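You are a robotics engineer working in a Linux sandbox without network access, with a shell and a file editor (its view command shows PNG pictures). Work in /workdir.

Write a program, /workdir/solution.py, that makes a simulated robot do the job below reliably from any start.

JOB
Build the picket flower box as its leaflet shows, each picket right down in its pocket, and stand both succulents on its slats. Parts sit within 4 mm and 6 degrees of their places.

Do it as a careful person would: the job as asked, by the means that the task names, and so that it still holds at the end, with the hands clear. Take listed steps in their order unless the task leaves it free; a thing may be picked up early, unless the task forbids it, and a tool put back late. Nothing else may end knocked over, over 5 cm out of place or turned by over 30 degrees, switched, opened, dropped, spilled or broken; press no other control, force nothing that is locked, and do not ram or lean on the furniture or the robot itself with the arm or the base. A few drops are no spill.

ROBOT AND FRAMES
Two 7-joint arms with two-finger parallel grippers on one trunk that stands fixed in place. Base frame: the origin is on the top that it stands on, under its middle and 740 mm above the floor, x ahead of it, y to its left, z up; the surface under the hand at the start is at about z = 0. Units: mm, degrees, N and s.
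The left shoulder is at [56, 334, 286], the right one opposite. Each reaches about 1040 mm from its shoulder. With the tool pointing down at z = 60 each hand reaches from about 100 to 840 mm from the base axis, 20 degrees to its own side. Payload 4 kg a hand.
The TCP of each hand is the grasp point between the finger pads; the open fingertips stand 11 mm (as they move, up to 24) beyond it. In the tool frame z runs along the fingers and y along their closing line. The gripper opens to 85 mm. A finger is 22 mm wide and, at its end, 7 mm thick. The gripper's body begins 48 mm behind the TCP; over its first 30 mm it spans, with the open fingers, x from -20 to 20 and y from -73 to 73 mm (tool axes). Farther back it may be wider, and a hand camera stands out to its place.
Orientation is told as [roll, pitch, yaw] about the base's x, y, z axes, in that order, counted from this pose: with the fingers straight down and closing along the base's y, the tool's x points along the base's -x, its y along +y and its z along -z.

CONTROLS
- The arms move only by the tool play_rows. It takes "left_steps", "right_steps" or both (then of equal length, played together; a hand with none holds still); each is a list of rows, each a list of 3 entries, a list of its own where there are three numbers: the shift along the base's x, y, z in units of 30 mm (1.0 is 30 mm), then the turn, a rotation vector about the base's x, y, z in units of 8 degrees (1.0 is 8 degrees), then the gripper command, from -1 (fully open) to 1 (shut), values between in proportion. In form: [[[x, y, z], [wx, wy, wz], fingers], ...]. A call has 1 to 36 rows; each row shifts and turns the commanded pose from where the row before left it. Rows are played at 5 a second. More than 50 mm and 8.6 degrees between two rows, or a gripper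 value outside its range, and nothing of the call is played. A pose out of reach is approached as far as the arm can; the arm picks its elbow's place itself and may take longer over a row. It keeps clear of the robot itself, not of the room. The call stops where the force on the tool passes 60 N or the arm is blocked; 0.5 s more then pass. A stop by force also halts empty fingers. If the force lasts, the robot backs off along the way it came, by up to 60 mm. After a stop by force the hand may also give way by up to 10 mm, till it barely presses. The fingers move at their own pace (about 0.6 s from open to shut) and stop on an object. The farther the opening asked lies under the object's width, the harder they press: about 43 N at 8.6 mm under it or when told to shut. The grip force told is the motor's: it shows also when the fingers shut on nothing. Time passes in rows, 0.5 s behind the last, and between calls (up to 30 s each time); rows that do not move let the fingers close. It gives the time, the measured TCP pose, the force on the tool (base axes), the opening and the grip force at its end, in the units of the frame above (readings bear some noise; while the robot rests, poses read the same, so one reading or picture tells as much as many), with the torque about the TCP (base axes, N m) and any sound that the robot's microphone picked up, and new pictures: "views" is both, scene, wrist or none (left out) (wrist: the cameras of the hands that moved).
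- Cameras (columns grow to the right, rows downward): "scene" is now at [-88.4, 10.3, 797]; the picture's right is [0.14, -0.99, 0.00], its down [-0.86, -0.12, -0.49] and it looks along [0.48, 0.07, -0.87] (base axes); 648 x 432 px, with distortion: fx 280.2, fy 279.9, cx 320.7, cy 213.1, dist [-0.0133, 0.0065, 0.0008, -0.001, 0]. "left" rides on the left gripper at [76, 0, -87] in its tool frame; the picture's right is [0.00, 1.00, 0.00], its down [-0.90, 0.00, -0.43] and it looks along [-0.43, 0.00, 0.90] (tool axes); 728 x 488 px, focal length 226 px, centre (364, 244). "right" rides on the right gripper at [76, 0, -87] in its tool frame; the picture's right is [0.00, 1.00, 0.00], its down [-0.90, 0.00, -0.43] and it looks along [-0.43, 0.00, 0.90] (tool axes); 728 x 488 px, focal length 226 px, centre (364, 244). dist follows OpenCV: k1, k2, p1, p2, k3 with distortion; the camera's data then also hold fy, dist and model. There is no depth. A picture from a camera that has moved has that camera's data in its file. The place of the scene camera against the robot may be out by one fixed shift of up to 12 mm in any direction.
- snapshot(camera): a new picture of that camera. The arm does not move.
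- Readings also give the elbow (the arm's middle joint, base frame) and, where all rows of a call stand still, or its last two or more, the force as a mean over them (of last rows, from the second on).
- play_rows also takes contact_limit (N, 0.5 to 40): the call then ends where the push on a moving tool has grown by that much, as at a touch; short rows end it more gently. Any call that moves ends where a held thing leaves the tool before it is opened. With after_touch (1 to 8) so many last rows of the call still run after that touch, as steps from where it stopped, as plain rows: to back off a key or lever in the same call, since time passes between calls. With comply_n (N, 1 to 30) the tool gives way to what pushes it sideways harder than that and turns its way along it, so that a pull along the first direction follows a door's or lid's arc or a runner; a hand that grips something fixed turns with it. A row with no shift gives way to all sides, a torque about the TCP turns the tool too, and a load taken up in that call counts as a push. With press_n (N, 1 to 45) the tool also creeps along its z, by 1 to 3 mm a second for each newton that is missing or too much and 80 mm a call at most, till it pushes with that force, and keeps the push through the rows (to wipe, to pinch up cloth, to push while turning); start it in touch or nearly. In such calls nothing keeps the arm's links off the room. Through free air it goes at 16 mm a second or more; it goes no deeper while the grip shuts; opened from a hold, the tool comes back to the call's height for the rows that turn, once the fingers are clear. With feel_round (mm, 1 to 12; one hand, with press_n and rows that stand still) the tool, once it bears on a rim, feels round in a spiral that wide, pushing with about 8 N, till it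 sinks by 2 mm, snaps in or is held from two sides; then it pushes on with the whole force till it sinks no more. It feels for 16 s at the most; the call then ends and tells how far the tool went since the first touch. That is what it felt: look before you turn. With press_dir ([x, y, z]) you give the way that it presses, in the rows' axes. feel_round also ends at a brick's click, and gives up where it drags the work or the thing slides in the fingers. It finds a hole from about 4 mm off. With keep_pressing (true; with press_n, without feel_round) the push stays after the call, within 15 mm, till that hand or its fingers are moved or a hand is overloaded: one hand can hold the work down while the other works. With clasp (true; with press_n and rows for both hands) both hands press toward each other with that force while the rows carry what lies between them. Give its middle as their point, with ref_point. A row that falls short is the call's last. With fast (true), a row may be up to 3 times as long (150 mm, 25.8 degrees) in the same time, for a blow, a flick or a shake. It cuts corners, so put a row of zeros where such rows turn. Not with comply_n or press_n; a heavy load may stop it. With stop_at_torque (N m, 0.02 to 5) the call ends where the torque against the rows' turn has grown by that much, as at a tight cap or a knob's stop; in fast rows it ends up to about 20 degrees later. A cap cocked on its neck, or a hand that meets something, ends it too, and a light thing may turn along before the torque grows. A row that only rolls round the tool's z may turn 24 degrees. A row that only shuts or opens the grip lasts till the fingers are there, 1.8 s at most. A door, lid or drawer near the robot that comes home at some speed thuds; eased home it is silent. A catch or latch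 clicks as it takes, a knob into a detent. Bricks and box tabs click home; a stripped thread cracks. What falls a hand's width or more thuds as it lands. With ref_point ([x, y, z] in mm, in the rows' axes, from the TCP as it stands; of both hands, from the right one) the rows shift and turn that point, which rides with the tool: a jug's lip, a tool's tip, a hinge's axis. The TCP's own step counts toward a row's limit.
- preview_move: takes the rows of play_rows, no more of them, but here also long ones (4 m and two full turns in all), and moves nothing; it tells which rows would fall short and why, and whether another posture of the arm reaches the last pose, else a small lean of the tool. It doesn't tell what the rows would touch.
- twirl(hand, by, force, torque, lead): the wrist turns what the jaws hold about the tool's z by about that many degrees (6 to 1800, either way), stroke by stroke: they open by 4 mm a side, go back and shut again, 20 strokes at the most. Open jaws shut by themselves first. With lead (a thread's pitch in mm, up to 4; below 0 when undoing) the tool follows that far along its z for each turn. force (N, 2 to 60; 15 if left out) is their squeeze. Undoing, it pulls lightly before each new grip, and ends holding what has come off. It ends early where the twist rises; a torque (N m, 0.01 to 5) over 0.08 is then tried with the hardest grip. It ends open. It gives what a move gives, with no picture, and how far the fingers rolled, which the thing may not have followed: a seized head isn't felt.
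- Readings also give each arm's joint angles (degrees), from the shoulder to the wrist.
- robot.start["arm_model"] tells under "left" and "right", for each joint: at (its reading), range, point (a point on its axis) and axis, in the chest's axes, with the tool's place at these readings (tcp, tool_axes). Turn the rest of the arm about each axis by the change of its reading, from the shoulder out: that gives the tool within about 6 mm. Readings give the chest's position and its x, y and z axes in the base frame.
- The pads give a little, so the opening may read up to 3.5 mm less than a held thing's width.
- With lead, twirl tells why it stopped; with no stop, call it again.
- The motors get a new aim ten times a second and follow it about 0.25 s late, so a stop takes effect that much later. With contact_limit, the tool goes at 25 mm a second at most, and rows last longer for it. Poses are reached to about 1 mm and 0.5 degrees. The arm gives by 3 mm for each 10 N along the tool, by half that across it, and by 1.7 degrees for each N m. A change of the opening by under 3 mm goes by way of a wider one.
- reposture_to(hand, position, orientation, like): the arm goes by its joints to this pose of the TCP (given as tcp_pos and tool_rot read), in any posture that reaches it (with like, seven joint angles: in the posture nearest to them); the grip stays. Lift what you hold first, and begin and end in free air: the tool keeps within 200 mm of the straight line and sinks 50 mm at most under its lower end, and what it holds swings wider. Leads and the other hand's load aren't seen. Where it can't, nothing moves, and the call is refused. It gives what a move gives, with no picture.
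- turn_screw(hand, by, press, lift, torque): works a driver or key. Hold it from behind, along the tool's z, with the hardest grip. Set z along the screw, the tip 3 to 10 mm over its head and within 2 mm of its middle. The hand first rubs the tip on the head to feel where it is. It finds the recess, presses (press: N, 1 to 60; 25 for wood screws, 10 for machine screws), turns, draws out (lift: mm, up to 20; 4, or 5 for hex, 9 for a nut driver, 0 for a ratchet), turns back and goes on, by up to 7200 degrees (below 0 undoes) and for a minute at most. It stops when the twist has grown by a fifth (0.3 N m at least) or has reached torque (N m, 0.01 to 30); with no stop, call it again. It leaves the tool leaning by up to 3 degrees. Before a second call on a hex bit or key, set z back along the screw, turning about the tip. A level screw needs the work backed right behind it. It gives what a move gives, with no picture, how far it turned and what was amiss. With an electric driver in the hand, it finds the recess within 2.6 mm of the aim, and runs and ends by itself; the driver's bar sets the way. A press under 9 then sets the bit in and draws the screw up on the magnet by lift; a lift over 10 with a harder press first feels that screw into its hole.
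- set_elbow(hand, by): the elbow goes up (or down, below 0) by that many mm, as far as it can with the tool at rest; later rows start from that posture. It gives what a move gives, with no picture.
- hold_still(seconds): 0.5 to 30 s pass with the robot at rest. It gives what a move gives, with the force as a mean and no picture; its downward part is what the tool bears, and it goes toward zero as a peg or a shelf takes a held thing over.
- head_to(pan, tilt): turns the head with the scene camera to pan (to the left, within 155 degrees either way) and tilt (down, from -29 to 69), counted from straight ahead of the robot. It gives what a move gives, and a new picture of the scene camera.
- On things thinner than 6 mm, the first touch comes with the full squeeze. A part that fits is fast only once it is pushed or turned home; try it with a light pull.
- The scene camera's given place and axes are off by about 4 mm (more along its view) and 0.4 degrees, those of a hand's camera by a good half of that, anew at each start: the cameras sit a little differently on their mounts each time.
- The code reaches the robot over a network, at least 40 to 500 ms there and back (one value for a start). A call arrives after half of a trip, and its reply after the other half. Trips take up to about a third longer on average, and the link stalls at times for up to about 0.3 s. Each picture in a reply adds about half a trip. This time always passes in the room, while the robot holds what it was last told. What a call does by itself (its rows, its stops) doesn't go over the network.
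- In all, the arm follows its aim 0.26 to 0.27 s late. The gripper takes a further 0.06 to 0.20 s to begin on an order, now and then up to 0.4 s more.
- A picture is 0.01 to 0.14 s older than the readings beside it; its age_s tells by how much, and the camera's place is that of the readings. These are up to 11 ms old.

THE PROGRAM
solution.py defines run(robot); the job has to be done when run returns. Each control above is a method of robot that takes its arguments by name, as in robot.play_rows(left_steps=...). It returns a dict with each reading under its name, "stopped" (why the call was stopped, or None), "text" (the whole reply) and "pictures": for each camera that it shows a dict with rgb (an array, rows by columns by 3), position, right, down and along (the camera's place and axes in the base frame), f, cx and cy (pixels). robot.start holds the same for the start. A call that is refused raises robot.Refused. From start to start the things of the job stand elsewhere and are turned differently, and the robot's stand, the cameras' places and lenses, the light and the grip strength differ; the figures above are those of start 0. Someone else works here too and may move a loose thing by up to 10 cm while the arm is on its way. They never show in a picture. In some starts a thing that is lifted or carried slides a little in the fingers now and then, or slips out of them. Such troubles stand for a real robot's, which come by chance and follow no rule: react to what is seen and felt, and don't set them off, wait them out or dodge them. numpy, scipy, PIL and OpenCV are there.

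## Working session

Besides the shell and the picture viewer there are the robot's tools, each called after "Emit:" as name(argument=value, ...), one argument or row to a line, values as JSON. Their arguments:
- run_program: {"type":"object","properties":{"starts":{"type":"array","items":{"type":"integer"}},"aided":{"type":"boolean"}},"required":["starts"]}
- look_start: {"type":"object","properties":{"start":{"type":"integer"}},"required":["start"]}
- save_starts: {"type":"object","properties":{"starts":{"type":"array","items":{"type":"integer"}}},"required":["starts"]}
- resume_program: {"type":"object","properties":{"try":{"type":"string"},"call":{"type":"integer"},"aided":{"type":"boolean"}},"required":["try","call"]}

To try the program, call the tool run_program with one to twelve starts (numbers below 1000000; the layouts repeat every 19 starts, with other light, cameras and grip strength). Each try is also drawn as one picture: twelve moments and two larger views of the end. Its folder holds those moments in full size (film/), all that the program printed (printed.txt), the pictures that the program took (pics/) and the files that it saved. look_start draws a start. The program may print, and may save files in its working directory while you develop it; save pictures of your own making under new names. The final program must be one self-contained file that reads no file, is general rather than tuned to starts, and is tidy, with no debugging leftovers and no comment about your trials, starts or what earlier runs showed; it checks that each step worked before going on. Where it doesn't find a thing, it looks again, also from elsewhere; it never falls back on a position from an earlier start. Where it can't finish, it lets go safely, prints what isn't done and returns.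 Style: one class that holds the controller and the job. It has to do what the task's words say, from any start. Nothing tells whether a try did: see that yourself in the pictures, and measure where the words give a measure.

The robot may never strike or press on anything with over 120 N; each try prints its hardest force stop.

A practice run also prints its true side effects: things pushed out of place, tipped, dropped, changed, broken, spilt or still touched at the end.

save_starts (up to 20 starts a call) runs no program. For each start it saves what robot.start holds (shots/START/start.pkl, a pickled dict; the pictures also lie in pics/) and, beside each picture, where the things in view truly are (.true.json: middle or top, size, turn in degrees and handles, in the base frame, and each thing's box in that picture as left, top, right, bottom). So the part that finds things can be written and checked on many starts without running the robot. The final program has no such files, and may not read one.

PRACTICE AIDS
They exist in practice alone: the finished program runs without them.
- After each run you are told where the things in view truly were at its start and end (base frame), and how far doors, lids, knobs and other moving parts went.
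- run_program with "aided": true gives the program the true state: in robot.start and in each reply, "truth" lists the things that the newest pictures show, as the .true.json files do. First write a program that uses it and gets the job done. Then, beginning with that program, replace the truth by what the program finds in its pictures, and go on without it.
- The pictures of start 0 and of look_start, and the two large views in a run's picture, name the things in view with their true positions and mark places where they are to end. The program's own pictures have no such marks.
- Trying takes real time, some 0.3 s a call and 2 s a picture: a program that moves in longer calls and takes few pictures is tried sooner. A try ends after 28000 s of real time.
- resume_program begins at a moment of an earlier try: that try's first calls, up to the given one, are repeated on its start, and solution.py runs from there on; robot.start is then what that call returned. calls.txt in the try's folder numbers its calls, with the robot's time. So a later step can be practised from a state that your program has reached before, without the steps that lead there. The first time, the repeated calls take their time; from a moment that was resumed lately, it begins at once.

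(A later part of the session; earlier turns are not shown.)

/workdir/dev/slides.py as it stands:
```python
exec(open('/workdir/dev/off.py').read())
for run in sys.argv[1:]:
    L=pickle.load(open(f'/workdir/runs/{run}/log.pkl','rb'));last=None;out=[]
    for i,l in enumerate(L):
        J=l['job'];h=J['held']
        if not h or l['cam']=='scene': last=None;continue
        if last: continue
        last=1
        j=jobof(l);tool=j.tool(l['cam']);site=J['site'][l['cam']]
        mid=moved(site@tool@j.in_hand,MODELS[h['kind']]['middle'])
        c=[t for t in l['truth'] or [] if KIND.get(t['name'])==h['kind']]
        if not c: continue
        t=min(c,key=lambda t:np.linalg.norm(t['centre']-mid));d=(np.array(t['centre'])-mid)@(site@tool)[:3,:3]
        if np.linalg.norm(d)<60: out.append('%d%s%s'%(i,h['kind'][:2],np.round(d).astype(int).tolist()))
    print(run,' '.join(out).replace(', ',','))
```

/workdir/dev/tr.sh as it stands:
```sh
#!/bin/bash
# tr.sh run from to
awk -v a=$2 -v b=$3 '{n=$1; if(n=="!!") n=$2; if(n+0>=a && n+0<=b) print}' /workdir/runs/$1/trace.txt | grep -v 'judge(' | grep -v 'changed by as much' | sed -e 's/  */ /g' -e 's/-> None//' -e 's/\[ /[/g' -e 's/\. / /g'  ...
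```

```bash
cd /workdir; python dev/slides.py 008_start{0,1,2,3}; dev/tr.sh 008_start0 330 420 | grep -v -E 'track_frame|travel|spot' | sed 's/ T \[.*//' | cut -c1-130 | head -30
```

```text
008_start0 11sl[1,-1,-1] 27sl[1,-1,0] 30gr[1,0,0] 33gr[2,0,0] 36pi[-1,0,0] 39pi[0,0,0] 42pi[1,-1,0] 45pi[0,0,0] 64pi[1,0,-1] 67wh[1,0,0] 70wh[2,0,1] 73wh[1,0,0] 76wh[1,0,0] 79po[-2,-1,0] 82po[-2,0,2]
008_start1 11sl[2,1,0] 24sl[1,0,-1] 27gr[0,0,-1] 30gr[-2,-1,9] 33pi[0,-1,0] 36pi[0,0,0] 39pi[-1,-1,4] 43pi[0,0,0] 46wh[0,-1,0] 49wh[1,0,3] 52wh[2,0,-1] 56wh[1,0,1] 59po[-2,0,1] 62po[0,0,0] 66po[1,0,9]
008_start2 11sl[2,0,1] 30sl[0,0,0] 44gr[-1,1,0] 47gr[1,0,0] 50pi[1,0,9] 53pi[1,0,0] 71pi[0,0,-1] 74pi[0,0,0] 77wh[0,0,0] 80wh[0,0,0] 83wh[-1,0,0] 86wh[0,0,13] 89po[-1,0,1]
008_start3 11sl[-1,0,0] 15sl[1,0,0] 19gr[-1,0,0] 22gr[1,0,0] 25pi[0,0,-1] 28pi[0,0,0] 31pi[-1,0,-1] 34pi[0,0,0] 37wh[1,0,0] 40wh[-1,0,-1] 43wh[1,-1,0] 46wh[2,0,0] 49po[-1,0,1] 52po[-1,0,0]
 331 confirm(<pine [-12.5 204.8 12 0.1 -0.1 89.5] S>, [view44]) -> True <pine [-11.4 204.5 12 -0.7 -0.4 89.9] S>
 338 put(right, seat(pine [-68.8 58.6 22 ]), [-68.8 58.6 22 0 0 90 ]) -> False cpu3
 341 track_load(right, view45)  [-23.6 0.3 112.1 -179.1 0 -17.8]
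 343 sink( 55.00, 5.00, 5) -> 55.55 off [-1 -0.3] F [0.0, 0.4, -0.6]
 344 sink( 47.00, 3.00, 4) -> 48.05 off [-1.2 -1 ] F [1.7, -0.5, -1.4]
 347 sink( 36.00, 1.20, 5) -> 36.35 off [-0.3 0.8] F [1.2, -0.2, -0.5]
 348 sink( 5, 5.00, 12) -> 5.85 off [-0.1 0.6] F [-0.1, -1.0, 2.1]
 349 sink( -9, 1.20, 4) -> 5.85 off [-0.1 0.5] F [0.2, -0.9, 0.6]
 353 track_load(right, view46)  [-23.5 0.3 112.1 -179.1 0 -17.7]
 356 sink( 55.00, 5.00, 5) -> 53.85 off [-0.2 0.1] F [-0.7, 0.3, -1.3]
 360 sink( 47.00, 3.00, 4) -> 46.85 off [-1.5 -0.6] F [0.7, -0.5, -0.8]
 363 sink( 36.00, 1.20, 5) -> 36.15 off [0.2 -0.3] F [-1.1, -0.2, -1.2]
 364 sink( 5, 5.00, 12) -> 6.05 off [0.2 -0.2] F [-0.3, -1.2, -0.1]
 365 sink( -9, 1.20, 4) -> 6.05 off [0.2 -0.3] F [0.0, 0.0, 0.8]
 369 track_load(right, view47)  [-23.5 0.2 112.1 -179.1 0 -17.7]
 370 sink( 55.00, 5.00, 5) -> 53.95 off [-0.5 1.3] F [-0.2, 0.5, -1.0]
 373 sink( 47.00, 3.00, 4) -> 45.85 off [-1 1.6] F [0.3, -0.3, -0.2]
 376 sink( 36.00, 1.20, 5) -> 35.05 off [0.6 0.9] F [0.0, -0.6, -0.8]
 377 sink( 5, 5.00, 12) -> 6.05 off [0.4 0.2] F [-1.4, -2.4, 3.8]
 378 sink( -9, 1.20, 4) -> 6.05 off [0.4 0.3] F [-2.4, -1.0, -0.3]
 382 track_load(right, view48)  [-23.4 0.2 112.1 -179.1 0 -17.7]
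 384 sink( 55.00, 5.00, 5) -> 54.45 off [0.8 -1.7] F [-0.5, 0.3, -0.5]
 386 sink( 47.00, 3.00, 4) -> 46.85 off [-0.9 -1.6] F [0.1, -0.1, 0.2]
 389 sink( 36.00, 1.20, 5) -> 35.24 off [0.6 -0.3] F [-0.1, 1.0, 0.8]
 390 sink( 5, 5.00, 12) -> 5.74 off [0.6 -0.1] F [0.4, 0.4, 0.7]
 391 sink( -9, 1.20, 4) -> 5.84 off [0.7 -0.1] F [-0.3, 0.7, 0.1]
 395 track_load(right, view49)  [-23.4 0.3 112.3 -179.1 0 -17.7]
 397 sink( 55.00, 5.00, 5) -> 52.15 off [-2.1 -1.2] F [0.0, -0.3, -1.1]
 399 sink( 47.00, 3.00, 4) -> 48.25 off [-2.5 0.3] F [0.0, 0.4, -0.1]
 405 sink( 36.00, 1.20, 5) -> 35.25 off [-0.7 0.1] F [1.1, 0.6, -0.9]
```

```bash
cd /workdir; dev/tr.sh 008_start2 58 200 | grep -v -E 'track_frame|travel|spot|reposture' | sed 's/ T \[.*//' | cut -c1-170 | head -44
```

```text
 58 is_seated(<slat [23 0 66 0 0 90] S seated>, [view12]) -> True 
58 fill(seat(slat [-23 0 66]))  cpu41
 58 detour(<slat [-1.3 264.9 12 0 0 2.3] L>, seat(slat [-23 0 66]))  
 58 drag(<slat [-1.3 264.9 12 0 0 2.3] L>, seat(slat [-23 0 66]))  <slat [-0.2 273.5 12 0 0 2.6] L LOST>
 66 confirm(<slat [-1.3 264.9 12 0 0 2.3] L>, [view13]) -> False <slat [-0.2 273.5 12 0 0 2.6] L LOST>
 66 hunt(<slat [-0.2 273.5 12 0 0 2.6] L LOST>)  <slat [-0.4 272.6 12 0 0 2.5] L> cpu5
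 72 detour(<slat [-0.4 272.6 12 0 0 2.5] L>, seat(slat [-23 0 66]))  
 72 drag(<slat [-0.4 272.6 12 0 0 2.5] L>, seat(slat [-23 0 66]))  <slat [3.8 281.2 12 0 0 2.5] L LOST>
 80 confirm(<slat [-0.4 272.6 12 0 0 2.5] L>, [view16]) -> False <slat [3.8 281.2 12 0 0 2.5] L LOST>
 80 hunt(<slat [3.8 281.2 12 0 0 2.5] L LOST>)  <slat [2.8 281.1 28.8 -4.2 177.9 -9.3] T> cpu5
 87 detour(<slat [2.8 281.1 28.8 -4.2 177.9 -9.3] T>, seat(slat [-23 0 66]))  
 87 drag(<slat [2.8 281.1 28.8 -4.2 177.9 -9.3] T>, seat(slat [-23 0 66]))  <slat [7.5 283.7 28.5 -4.1 176.4 -7.1] T>
 97 confirm(<slat [2.8 281.1 28.8 -4.2 177.9 -9.3] T>, [view19]) -> True <slat [7.5 283.7 28.5 -4.1 176.4 -7.1] T>
 97 detour(<slat [7.5 283.7 28.5 -4.1 176.4 -7.1] T>, seat(slat [-23 0 66]))  
 97 drag(<slat [7.5 283.7 28.5 -4.1 176.4 -7.1] T>, seat(slat [-23 0 66]))  <slat [7.5 283.7 28.5 -4.1 176.4 -7.1] T LOST>
 107 confirm(<slat [7.5 283.7 28.5 -4.1 176.4 -7.1] T>, [view20]) -> False <slat [7.5 283.7 28.5 -4.1 176.4 -7.1] T LOST>
 107 hunt(<slat [7.5 283.7 28.5 -4.1 176.4 -7.1] T LOST>)  <slat [20.6 290.1 12 0 0 2.5] L> cpu5
 113 pick(move(right <slat [20.6 290.1 12 0 0 2.5] L> cost 103 grip [-10 0 26.4 0 -180 0 ] open 46/37 to [-23 0 66 0 0 -90])) -> True gap 28.0
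 119 confirm(<slat [20.6 290.1 12 0 0 2.5] L>, [view23]) -> True <slat [20.5 291.1 12 0 0 2.5] L>
 122 put(right, seat(slat [-23 0 66]), [-23 0 66 0 0 -90]) RAISED the part slipped out of the fingers
 !! 123 play_rows ['stopped in row 8 (right hand): the held thing left the tool; the commanded pose is now the measured one']
 123 recover()  
 125 hunt(<slat [21.1 291.9 139.5 0.5 -0.2 2.4] L LOST>)  <slat [20.9 273.8 12 1.3 -11.4 -175.1] T> cpu5
 134 detour(<slat [20.9 273.8 12 1.3 -11.4 -175.1] T>, seat(slat [-23 0 66]))  
 134 drag(<slat [20.9 273.8 12 1.3 -11.4 -175.1] T>, seat(slat [-23 0 66]))  <slat [20.9 273.8 12 1.3 -11.4 -175.1] T LOST>
 142 confirm(<slat [20.9 273.8 12 1.3 -11.4 -175.1] T>, [view26]) -> False <slat [20.9 273.8 12 1.3 -11.4 -175.1] T LOST>
 142 hunt(<slat [20.9 273.8 12 1.3 -11.4 -175.1] T LOST>)  <slat [28.3 288.6 12 0 0 4.6] L> cpu5
 148 pick(move(right <slat [28.3 288.6 12 0 0 4.6] L> cost 108 grip [-20 0 26.4 0 -180 0 ] open 46/37 to [-23 0 66 0 0 -90])) -> True gap 27.9
 154 confirm(<slat [28.3 288.6 12 0 0 4.6] L>, [view29]) -> True <slat [28.4 289.3 12 0 0 4.4] L>
 157 put(right, seat(slat [-23 0 66]), [-23 0 66 0 0 -90]) -> True 
 160 track_load(right, view30)  [-15.3 0.1 26.1 -0.1 179.9 0 ]
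 161 sink( 2.00, 1.20, 2.50) -> 3.44 off [-0.2 -0.2] F [0.2, 0.2, 1.2]
 162 sink( -9, 1.20, 4) -> 3.44 off [-0.2 -0.2] F [-0.2, 0.6, 0.6]
 166 track_load(right, view31)  [-11.6 0.2 25.9 -0.1 179.4 0 ]
 171 sink( 2.00, 1.20, 2.50) -> 2.14 off [-0.4 0.5] F [0.7, 0.0, 2.2]
 172 sink( -9, 1.20, 4) -> -8.44 off [-0.7 -0.4] F [-1.5, -2.1, 1.8]
 176 track_load(right, view32)  [-18 0.2 29.3 -0.2 178.9 0 ]
 181 sink( 2.00, 1.20, 2.50) -> 5.15 off [0.1 -0.5] F [-0.5, 0.0, 0.5]
 185 track_load(right, view33)  [-16.6 0.1 28.9 -0.1 178.1 0 ]
 186 sink( 2.00, 1.20, 2.50) -> 4.74 off [0.1 1.4] F [-0.3, 0.1, 0.2]
 190 track_load(right, view34)  [-19.9 0.3 28.1 -0.2 177 0 ]
 195 sink( 2.00, 1.20, 2.50) -> 11.88 off [1.7 0.5] F [1.2, 0.1, 0.1]
 199 track_load(right, view35)  [-16.4 0.1 27.9 -0.2 177.8 0 ]
 200 sink( 2.00, 1.20, 2.50) -> 4.99 off [-0.6 0.2] F [-0.7, -0.2, 1.3]
```

```bash
cd /workdir && wc -l src/*.py dev/* && cat src/a_geometry.py src/b_models.py
```

```text
   278 src/a_geometry.py
   195 src/b_models.py
   278 src/c_vision.py
   750 src/d_job.py
    42 dev/base.py
     3 dev/build.sh
     9 dev/ed.py
  1501 dev/final.py
    42 dev/fit.py
    61 dev/fitframe.py
    41 dev/lib.py
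    28 dev/off.py
    15 dev/slides.py
    72 dev/tail.py
     3 dev/tr.sh
    37 dev/util.py
   143 dev/v1.py
  3498 total
"""Builds the picket flower box and stands the two succulents on its slats.

Every part has a solid model. Its pose is found by matching the model's edges to the pictures;
grips and routes are chosen by testing them against the same models and the arms' joint ranges.
Lengths are in mm and angles in degrees; a pose is a 4 x 4 matrix.
"""
import contextlib
import functools
import itertools

import cv2
import numpy as np
from scipy.ndimage import gaussian_filter1d
from scipy.spatial import ConvexHull
from scipy.spatial.transform import Rotation

UP = np.array([0.0, 0.0, 1.0])


# ---------------------------------------------------------------- poses and solids

def spin(axis, degrees):
    """Pose that turns about the x, y or z axis."""
    c, s = np.cos(np.radians(degrees)), np.sin(np.radians(degrees))
    i, j = {"x": (1, 2), "y": (2, 0), "z": (0, 1)}[axis]
    pose = np.eye(4)
    pose[i, i], pose[i, j], pose[j, i], pose[j, j] = c, -s, s, c
    return pose


def shift(x=0.0, y=0.0, z=0.0):
    pose = np.eye(4)
    pose[:3, 3] = x, y, z
    return pose


def nudge(change):
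    """Pose from a shift and a rotation vector, six numbers in all."""
    pose = shift(*change[:3])
    pose[:3, :3] = cv2.Rodrigues(np.radians(np.asarray(change[3:], float)))[0]
    return pose


def inv(pose):
    back = np.eye(4)
    back[:3, :3] = pose[:3, :3].T
    back[:3, 3] = -pose[:3, :3].T @ pose[:3, 3]
    return back


def moved(pose, points):
    return np.asarray(points) @ pose[:3, :3].T + pose[:3, 3]


def placed(pose, point):
    """The pose's orientation at another point."""
    out = pose.copy()
    out[:3, 3] = point
    return out


def turn_between(a, b):
    """Rotation vector, in base axes, that takes orientation a to b."""
    return Rotation.from_matrix(b[:3, :3] @ a[:3, :3].T).as_rotvec(degrees=True)


def lean(pose):
    """Angle of the pose's z axis from the vertical line."""
    return np.degrees(np.arccos(min(1.0, abs(pose[2, 2]))))


def heading(vector):
    return np.degrees(np.arctan2(vector[1], vector[0]))


def along(a, b, spacing, most=200):
    count = int(np.clip(round(np.linalg.norm(np.subtract(b, a)) / spacing), 1, most))
    return np.add(a, np.outer((np.arange(count) + 0.5) / count, np.subtract(b, a)))


def solid(corners, spacing=3.0, most=200):
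    """Convex body: its corners, its face planes, and points on its edges with the faces there."""
    corners = np.array(corners, float)
    hull = ConvexHull(corners)
    _, first, face = np.unique(np.round(hull.equations, 4) + 0.0, axis=0, return_index=True,
                               return_inverse=True)
    planes, face = hull.equations[first], face.ravel()
    points, tangents, faces = [], [], []
    for i, neighbours in enumerate(hull.neighbors):
        for k, j in enumerate(neighbours):
            if face[i] < face[j]:
                a, b = corners[np.delete(hull.simplices[i], k)]
                points.append(along(a, b, spacing, most))
                tangents += [(b - a) / np.linalg.norm(b - a)] * len(points[-1])
                faces += [(face[i], face[j])] * len(points[-1])
    corners = corners[hull.vertices]
    return {"corners": corners, "planes": planes, "points": np.vstack(points),
            "tangents": np.array(tangents), "faces": np.array(faces),
            "low": corners.min(0), "high": corners.max(0)}


def block(xs, ys, zs, spacing=5.0, most=200):
    return solid(list(itertools.product(xs, ys, zs)), spacing, most)


def turned(profile, sides=12, spacing=8.0):
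    """Convex body of revolution about z, from (radius, z) pairs."""
    angles = np.arange(sides) * 2 * np.pi / sides
    return solid([(r * np.cos(a), r * np.sin(a), z) for r, z in profile for a in angles], spacing)


def posed(bodies, pose):
    out = []
    for body in bodies:
        corners, normals = moved(pose, body["corners"]), body["planes"][:, :3] @ pose[:3, :3].T
        out.append({"corners": corners, "points": moved(pose, body["points"]),
                    "planes": np.c_[normals, body["planes"][:, 3] - normals @ pose[:3, 3]],
                    "tangents": body["tangents"] @ pose[:3, :3].T, "faces": body["faces"],
                    "low": corners.min(0), "high": corners.max(0)})
    return out


def stacked(bodies):
    """Several solids in the form that the distance and sight tests take."""
    return {"planes": np.vstack([b["planes"] for b in bodies]).astype(np.float32),
            "starts": np.cumsum([0] + [len(b["planes"]) for b in bodies[:-1]]),
            "points": np.vstack([np.vstack([b["points"], b["corners"]]) for b in bodies]),
            "low": np.min([b["low"] for b in bodies], axis=0),
            "high": np.max([b["high"] for b in bodies], axis=0)}


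def distances(points, stack):
    """Distance of each point from the nearest solid; below 0 inside one."""
    planes = stack["planes"]
    signed = planes[:, :3] @ np.asarray(points, np.float32).T + planes[:, 3:]
    return np.maximum.reduceat(signed, stack["starts"]).min(0)


def gap_between(stack, pose, bodies, limit=20.0):
    """Clearance, up to limit, between stacked solids at a pose and a list of solids."""
    points = moved(pose, stack["points"])
    low, high, back, least = points.min(0) - limit, points.max(0) + limit, inv(pose), limit
    for body in bodies:
        if (body["low"] > high).any() or (body["high"] < low).any():
            continue
        near = points[((points > body["low"] - least) & (points < body["high"] + least)).all(1)]
        if len(near):
            least = min(least, (body["planes"][:, :3] @ near.T + body["planes"][:, 3:]).max(0).min())
        theirs = moved(back, np.vstack([body["points"], body["corners"]]))
        theirs = theirs[((theirs > stack["low"] - least) & (theirs < stack["high"] + least)).all(1)]
        if len(theirs):
            least = min(least, distances(theirs, stack).min())
    return float(least)


def first_hit(eye, rays, bodies, swell=0.0):
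    """How many times its own length each ray runs until it enters a solid grown by swell."""
    nearest = np.full(len(rays), np.inf, np.float32)
    rays = np.asarray(rays, np.float32).T
    for body in bodies:
        planes = body["planes"].astype(np.float32)
        rate = planes[:, :3] @ rays
        rate[np.abs(rate) < 1e-6] = 1e-6
        cross = (swell - planes[:, :3] @ eye - planes[:, 3]).astype(np.float32)[:, None] / rate
        enter = np.where(rate < 0, cross, 0).max(0)
        leave = np.where(rate > 0, cross, np.inf).min(0)
        nearest = np.where((enter < leave) & (enter < nearest), enter, nearest)
    return nearest


# ---------------------------------------------------------------- the robot's shape and reach

SIDE = {"left": 1, "right": -1}
OTHER = {"left": "right", "right": "left"}
DOWN = np.diag([-1.0, 1.0, -1.0, 1.0])
SHOULDER = {hand: np.array([60.0, 330.0 * side, 286.0]) for hand, side in SIDE.items()}
UPPER_ARM, FOREARM, WRIST_TO_TCP, LINK_RADIUS = 420.8, 314.4, 309.5, 48.0
FULL_OPENING = 85.0


def fingertip(opening):
    """How far the fingertips stand beyond the TCP."""
    return np.sqrt(57.5 ** 2 - (opening / 2 - 5.5) ** 2) - 33.0


def link(a, b, radius, half_width):
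    ring = radius * np.array([(np.cos(t), np.sin(t)) for t in np.arange(8) * np.pi / 4])
    return solid([(x, *point) for x in (-half_width, half_width)
                  for point in np.vstack([ring + a, ring + b])], 9.0)


@functools.lru_cache(maxsize=None)
def gripper(opening):
    """Solids of a gripper at an opening, in the tool frame; the camera's housing comes last."""
    half, tip = opening / 2, fingertip(opening)
    pivot = np.array([half + 7.5, tip - 44.5])
    knuckle = pivot + (18.0, -6.5)
    crank = np.array([56.0 + 0.1 * opening, -64.0 - 0.24 * opening])
    pad = [(x, half + y, tip - z) for x in (-11, 11) for y in (0, 7) for z in (0, 37.5)]
    back = [(x, half + y, tip - z) for x in (-7.5, 7.5)
            for y, z in ((7, 5), (11, 8), (13.5, 14), (14, 40), (7, 40))]
    finger = [solid(pad, 5.0), solid(back, 6.0), link(pivot, knuckle, 6.0, 13.0),
              link(pivot, (13.2, -77.5), 6.0, 19.5), link(knuckle, crank, 6.5, 14.0),
              link(crank, (30.6, -83.5), 7.0, 10.0)]
    palm = solid([(x, side * y, z) for x in (-16, 16) for side in (-1, 1)
                  for y, z in ((17, -48), (37, -78), (37, -100))], 8.0)
    return (finger + posed(finger, spin("z", 180))
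            + [palm, turned([(39, -99), (41, -180)], spacing=15.0),
               block((30, 74), (-48, 48), (-172, -138), 12.0),
               solid([(x, y, z) for y in (-13, 13) for x, z in
                      ((66, -92), (88, -81), (99, -103), (77, -114), (35, -126), (35, -113))], 8.0)])


@functools.lru_cache(maxsize=None)
def gripper_stack(opening):
    return stacked(gripper(opening))


def posture(hand, tool):
    """Joint angles, elbow and wrist of an arm that holds the tool pose with its elbow up."""
    wrist = tool[:3, 3] - WRIST_TO_TCP * tool[:3, 2]
    line = wrist - SHOULDER[hand]
    span = np.clip(np.linalg.norm(line), UPPER_ARM - FOREARM + 1, UPPER_ARM + FOREARM - 0.01)
    bend = np.degrees(np.arccos((span ** 2 - UPPER_ARM ** 2 - FOREARM ** 2) / (2 * UPPER_ARM * FOREARM)))
    lift = np.degrees(np.arctan2(np.hypot(*line[:2]), line[2])
                      - np.arccos((UPPER_ARM ** 2 + span ** 2 - FOREARM ** 2) / (2 * UPPER_ARM * span)))
    upper = spin("z", heading(line)) @ spin("y", lift)
    rest = inv(upper @ spin("y", bend)) @ tool
    roll = heading(rest[:3, 2])
    pitch = np.degrees(np.arccos(np.clip(rest[2, 2], -1, 1)))
    twist = heading(-(spin("y", -pitch) @ spin("z", -roll) @ rest)[:3, 0])
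    side = SIDE[hand]
    joints = np.array([-side * heading(line), lift, 0.0, bend, side * roll, pitch, side * twist])
    return joints, SHOULDER[hand] + UPPER_ARM * upper[:3, 2], wrist


def tool_at(hand, joints):
    """The tool pose that belongs to joint angles given by posture."""
    side = SIDE[hand]
    return (shift(*SHOULDER[hand]) @ spin("z", -side * joints[0]) @ spin("y", joints[1]) @ shift(z=UPPER_ARM)
            @ spin("y", joints[3]) @ shift(z=FOREARM) @ spin("z", side * joints[4]) @ spin("y", joints[5])
            @ spin("z", side * joints[6] + 180) @ shift(z=WRIST_TO_TCP))


def joint_room(hand, tool):
    """Degrees left to the nearest bound of the ranges in which the arm moves calmly."""
    joints, _, wrist = posture(hand, tool)
    return min(130 - abs(joints[0]), 110 - joints[1], 140 - joints[3], joints[3] - 25, 140 - abs(joints[4]),
               112 - joints[5], joints[5] - 15, 158 - abs(joints[6]),
               (np.hypot(*(wrist - SHOULDER[hand])[:2]) - 110) / 4)


def arm_line(hand, tool, elbow):
    """The ends of an arm's links, from its foot to the gripper."""
    return np.array([SHOULDER[hand] * (1, 1, 0), SHOULDER[hand], elbow,
                     tool[:3, 3] - WRIST_TO_TCP * tool[:3, 2], tool[:3, 3] - 170 * tool[:3, 2]])


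def tube(a, b):
    ball = np.array([p for p in itertools.product((-1, 0, 1), repeat=3) if np.abs(p).sum() == 2]) * 0.8
    return solid(np.vstack([a + LINK_RADIUS * ball, b + LINK_RADIUS * ball]), 30.0)


def straight(start, end):
    """The straight way between two poses, as a function of the share of the way."""
    turn = turn_between(start, end)
    return lambda share: placed(nudge(np.r_[0, 0, 0, share * turn]) @ start,
                                start[:3, 3] + share * (end[:3, 3] - start[:3, 3]))


def paced(way, step):
    """Poses along a way, at most step apart, that set off and arrive gently."""
    marks = [way(share) for share in np.linspace(0, 1, 13)]
    pace = max(max(np.linalg.norm(b[:3, 3] - a[:3, 3]) / step, np.linalg.norm(turn_between(a, b)) / 7.5)
               for a, b in zip(marks, marks[1:]))
    count = max(1, int(np.ceil(12 * pace)))
    lengths = np.ones(count) if count < 3 else np.r_[0.4, 0.75, np.ones(count - 2), 0.7, 0.35]
    return [way(share) for share in np.cumsum(lengths) / lengths.sum()]

# ---------------------------------------------------------------- the kit

BOARD_TOP, RACK_TOP, POCKET_FLOOR, POCKET_RIM, NOTCH_SEAT, NOTCH_RIM = 12.0, 38.0, 22.0, 64.0, 66.0, 74.0
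PICKET_LENGTH = {"green": 170.0, "pine": 142.0, "white": 116.0}
PICKET_WIDTH, PICKET_THICKNESS, PICKET_POINT = 50.0, 12.0, 24.0
SLAT_LENGTH, SLAT_WIDTH, SLAT_THICKNESS = 175.0, 28.0, 14.0
POT_RADIUS, POT_HEIGHT = 28.1, 57.6
RACK_Y, RACK_SLOTS = 205.0, (-71.0, -13.0, 45.0, 103.0, 161.0)
BOARD_X, BOARD_Y = (-115.0, 205.0), (-380.0, 380.0)
TABLE_X, TABLE_Y = (-385.0, 455.0), (-675.0, 675.0)
BOTH = (-1, 1)


def model(bodies, colour, foliage=(), rims_from=None):
    """What the cameras can match of a thing: points on its edges and on its faces, in mixed order.

    With rims_from, only the level edges from that height up, where the top drops away, are kept.
    """
    solids = [*bodies, *foliage]
    whole, edges, skin = stacked(solids), [], []
    for body in bodies:
        points, tangents, faces = body["points"], body["tangents"], body["faces"]
        free = distances(points, whole) > -0.2
        if rims_from is not None:
            across = np.cross(tangents, UP)
            drop = np.max([distances(points + side * across - UP, whole) for side in BOTH], axis=0)
            free &= (points[:, 2] >= rims_from) & (np.abs(tangents[:, 2]) < 0.1) & (drop > 0.5) \
                & (distances(points + UP, whole) > -0.1)
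        edges.append(np.c_[points, tangents, body["planes"][faces].reshape(-1, 8)][free])
        for face, plane in enumerate(body["planes"]):
            rim = points[(faces == face).any(1)]
            inner = rim + 0.5 * (rim.mean(0) - rim)
            inner = inner[distances(inner + 2 * plane[:3], whole) > 1.0]
            skin.append(np.c_[inner, np.tile(plane, (len(inner), 1))])
    mix = np.random.default_rng(0).permutation
    return {"bodies": solids, "stack": whole, "colour": colour, "middle": (whole["low"] + whole["high"]) / 2,
            "edges": mix(np.vstack(edges)), "skin": mix(np.vstack(skin))}


def picket(kind):
    """The origin is the middle of the foot; x runs along the width and z up to the point."""
    length, half = PICKET_LENGTH[kind], PICKET_WIDTH / 2
    shape = [(-half, 0), (half, 0), (-half, length - PICKET_POINT), (half, length - PICKET_POINT), (0, length)]
    return model([solid([(x, y * PICKET_THICKNESS / 2, z) for x, z in shape for y in BOTH], 1.6, 26)], kind)


def slat():
    """The origin is the middle of the underside; x runs along the length."""
    return model([block((-SLAT_LENGTH / 2, SLAT_LENGTH / 2), (-SLAT_WIDTH / 2, SLAT_WIDTH / 2),
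                        (0, SLAT_THICKNESS), 1.4, 32)], "slat")


def pot():
    """The origin is the middle of the base; z runs up to the plant."""
    return model([turned([(19.0, 0), (25.2, 44)], 32, 4.0), turned([(27.5, 44), (POT_RADIUS, POT_HEIGHT)], 32, 4.0)],
                 "clay", [turned([(24, POT_HEIGHT - 1), (24, 63), (10, 72)], 8)])


def frame():
    """The origin lies on the table under the frame's middle; y runs along its long sides."""
    def span(sign, a, b):
        return sign * a, sign * b

    def part(xs, ys, top, bottom=POCKET_FLOOR):
        return block(xs, ys, (bottom, top), 3.0)

    bodies = [part((-75.6, 75.6), (-105, 105), POCKET_FLOOR, BOARD_TOP)]
    for a in BOTH:
        bodies += [part(span(a, 75.6, 84.5), (-114, 114), POCKET_RIM, BOARD_TOP),
                   part((-75.6, 75.6), span(a, 105, 114), POCKET_RIM, BOARD_TOP),
                   part(span(a, 52, 62), (-91.5, 91.5), NOTCH_RIM),
                   part((-52, 52), span(a, 79.5, 88.5), NOTCH_SEAT),
                   part((-52, 52), span(a, 88.5, 91.5), NOTCH_RIM),
                   part((-7.9, 7.9), span(a, 79.5, 88.5), NOTCH_RIM, NOTCH_SEAT),
                   part((-3.5, 3.5), span(a, 91.5, 105), POCKET_RIM)]
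        for b in BOTH:
            bodies += [part(span(a, 62, 75.6), span(b, 25.8, 32.8), POCKET_RIM),
                       part(span(a, 62, 75.6), span(b, 84.4, 105), POCKET_RIM),
                       part(span(a, 55.1, 62), span(b, 91.5, 105), POCKET_RIM),
                       part(span(a, 38, 52), span(b, 79.5, 88.5), NOTCH_RIM, NOTCH_SEAT)]
    return model(bodies, "pine", rims_from=POCKET_RIM)


def rack():
    """The origin lies on the table, level with the frame's middle; x runs along the rack."""
    ends = [-96.5, *(x + side * 6.8 for x in RACK_SLOTS for side in BOTH), 187.0]
    bodies = [block((ends[0], ends[-1]), (a * 25.8, a * 36), (BOARD_TOP, RACK_TOP), 3.0) for a in BOTH]
    bodies += [block(xs, (-25.8, 25.8), (BOARD_TOP, RACK_TOP), 3.0) for xs in zip(ends[::2], ends[1::2])]
    return model(bodies, "pine", rims_from=RACK_TOP)


def leaflet():
    """The folded card; the origin lies on the table under its ridge, which runs along y."""
    return model([solid([(side * x, y, z) for x, z in ((96.5, 0), (1, 265)) for side in BOTH for y in (-210, 210)],
                        10.0)], None)


MODELS = {**{kind: picket(kind) for kind in PICKET_LENGTH}, "slat": slat(), "pot": pot(),
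          "frame": frame(), "rack": rack(), "leaflet": leaflet(),
          "board": model([block(BOARD_X, BOARD_Y, (0, BOARD_TOP), 10.0)], None, rims_from=BOARD_TOP)}


def resting(kind):
    """The attitudes in which a part can rest on a level surface, its middle over the origin."""
    if kind == "pot":
        turns = [np.eye(4), spin("y", 78.6)]
    elif kind == "slat":
        turns = [np.eye(4), spin("x", 90)]
    else:
        turns = [np.eye(4), spin("x", 90), spin("y", 90)]
    thing = MODELS[kind]
    return [shift(*-moved(turn, thing["middle"])[:2], -moved(turn, thing["stack"]["points"])[:, 2].min()) @ turn
            for turn in turns]


def solids_of(kind, pose):
    return posed(MODELS[kind]["bodies"], pose)


def overlaps(kind, pose, stack):
    """Whether a part at a pose would stand several millimetres deep in the stacked solids."""
    skin = MODELS[kind]["skin"][:300]
    return distances(moved(pose, skin[:, :3] - 3 * skin[:, 3:6]), stack).min() < -1.5


def middle_of(kind, pose):
    return pose[..., :3, :3] @ MODELS[kind]["middle"] + pose[..., :3, 3]


def seat(kind, pose, depth=0.0, aside=(0, 0)):
    """A place for a part: its pose, how deep it sinks in there, and the step from there to bare board."""
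    return {"kind": kind, "pose": pose, "depth": depth, "aside": np.array([*aside, 0.0])}


def leaflet_seats():
    """The places of the parts, in the order of the leaflet's steps."""
    deep, across = POCKET_RIM - POCKET_FLOOR, spin("z", 90)
    return ([seat("slat", shift(23 * a, 0, NOTCH_SEAT) @ across, NOTCH_RIM - NOTCH_SEAT) for a in (1, -1)]
            + [seat("green", shift(68.8 * a, 0, POCKET_FLOOR) @ across, deep, (32 * a, 0)) for a in (1, -1)]
            + [seat("pine", shift(68.8 * a, 58.6 * b, POCKET_FLOOR) @ across, deep, (32 * a, 0))
               for b in (-1, 1) for a in (1, -1)]
            + [seat("white", shift(29.3 * a, 98.3 * b, POCKET_FLOOR), deep, (0, 40 * b)) for b in (1, -1) for a in BOTH]
            + [seat("pot", shift(0, 40 * b, NOTCH_SEAT + SLAT_THICKNESS)) for b in (1, -1)])


def rack_seats(kind):
    return [seat(kind, shift(x, RACK_Y * side, BOARD_TOP) @ spin("z", 90), RACK_TOP - BOARD_TOP, (0, 80 * side))
            for side in BOTH for x in RACK_SLOTS]


def on_board(points, margin=0.0):
    return (points[..., 0] > BOARD_X[0] - margin) & (points[..., 0] < BOARD_X[1] + margin) \
        & (np.abs(points[..., 1]) < BOARD_Y[1] + margin)


RACKS = [body for side in BOTH for body in solids_of("rack", shift(y=RACK_Y * side))]
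CLEATS = [block((a * 55, a * 95), (b * 85, b * 124.5), (BOARD_TOP, 24), 10.0) for a in BOTH for b in BOTH]
SURROUNDINGS = [block(TABLE_X, TABLE_Y, (-40, 0), 400.0),
                block((-900, 900), (TABLE_Y[1], TABLE_Y[1] + 300), (-40, 1200), 400.0),
                block((TABLE_X[1], TABLE_X[1] + 300), (-1200, 900), (-40, 200), 400.0)]
BENCH = MODELS["board"]["bodies"] + RACKS + CLEATS


# ---------------------------------------------------------------- ways to hold the parts

def grips(kind):
    """Ways to hold a part, each with a cost, the tool's pose in the part's frame and the width held."""
    over = spin("x", 180)

    def grip(cost, point, turn, width, back=0.0):
        return {"cost": cost, "pose": shift(*point) @ turn @ shift(z=-back), "width": width}

    def corner(width, tilt):
        """How far the pads reach beyond the TCP in a direction that leans from the tool's axis."""
        return fingertip(width) * abs(np.cos(np.radians(tilt))) + 11 * abs(np.sin(np.radians(tilt)))

    if kind == "pot":
        return [grip(0, (0, 0, POT_HEIGHT - 5), over @ spin("y", tilt), 2 * POT_RADIUS) for tilt in range(-135, 136, 15)]
    if kind == "slat":
        return [grip(0.5 * abs(x), (x - 18 * np.sin(np.radians(tilt)), 0, corner(SLAT_WIDTH, tilt) + 2.5),
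                     over @ spin("y", tilt), SLAT_WIDTH) for x in range(-60, 61, 10) for tilt in range(-36, 37, 12)]
    length, edgewise = PICKET_LENGTH[kind], spin("z", 90) @ over
    sideways = [side * tilt for side in BOTH for tilt in range(45, 136, 15)]
    return ([grip(0, (0, 0, length - 22), over @ spin("y", tilt), PICKET_THICKNESS) for tilt in range(-36, 37, 12)]
            + [grip(40, (0, 0, z), over @ spin("y", tilt), PICKET_THICKNESS, 12.0)
               for z in (length - 35, length / 2, 25) for tilt in sideways]
            + [grip(50 + 0.2 * abs(length - 45 - z), (0, 0, z), edgewise @ spin("y", tilt), PICKET_WIDTH,
                    (corner(PICKET_WIDTH, 90 - abs(tilt)) - 4) / abs(np.sin(np.radians(tilt))))
               for z in (length - 45, length / 2, 25) for tilt in sideways])


KINDS = ("green", "pine", "white", "slat", "pot")
GRIPS = {kind: grips(kind) for kind in KINDS}
SYMMETRIES = {kind: [spin("z", yaw) for yaw in range(0, 360, 15 if kind == "pot" else 180)] for kind in KINDS}
```

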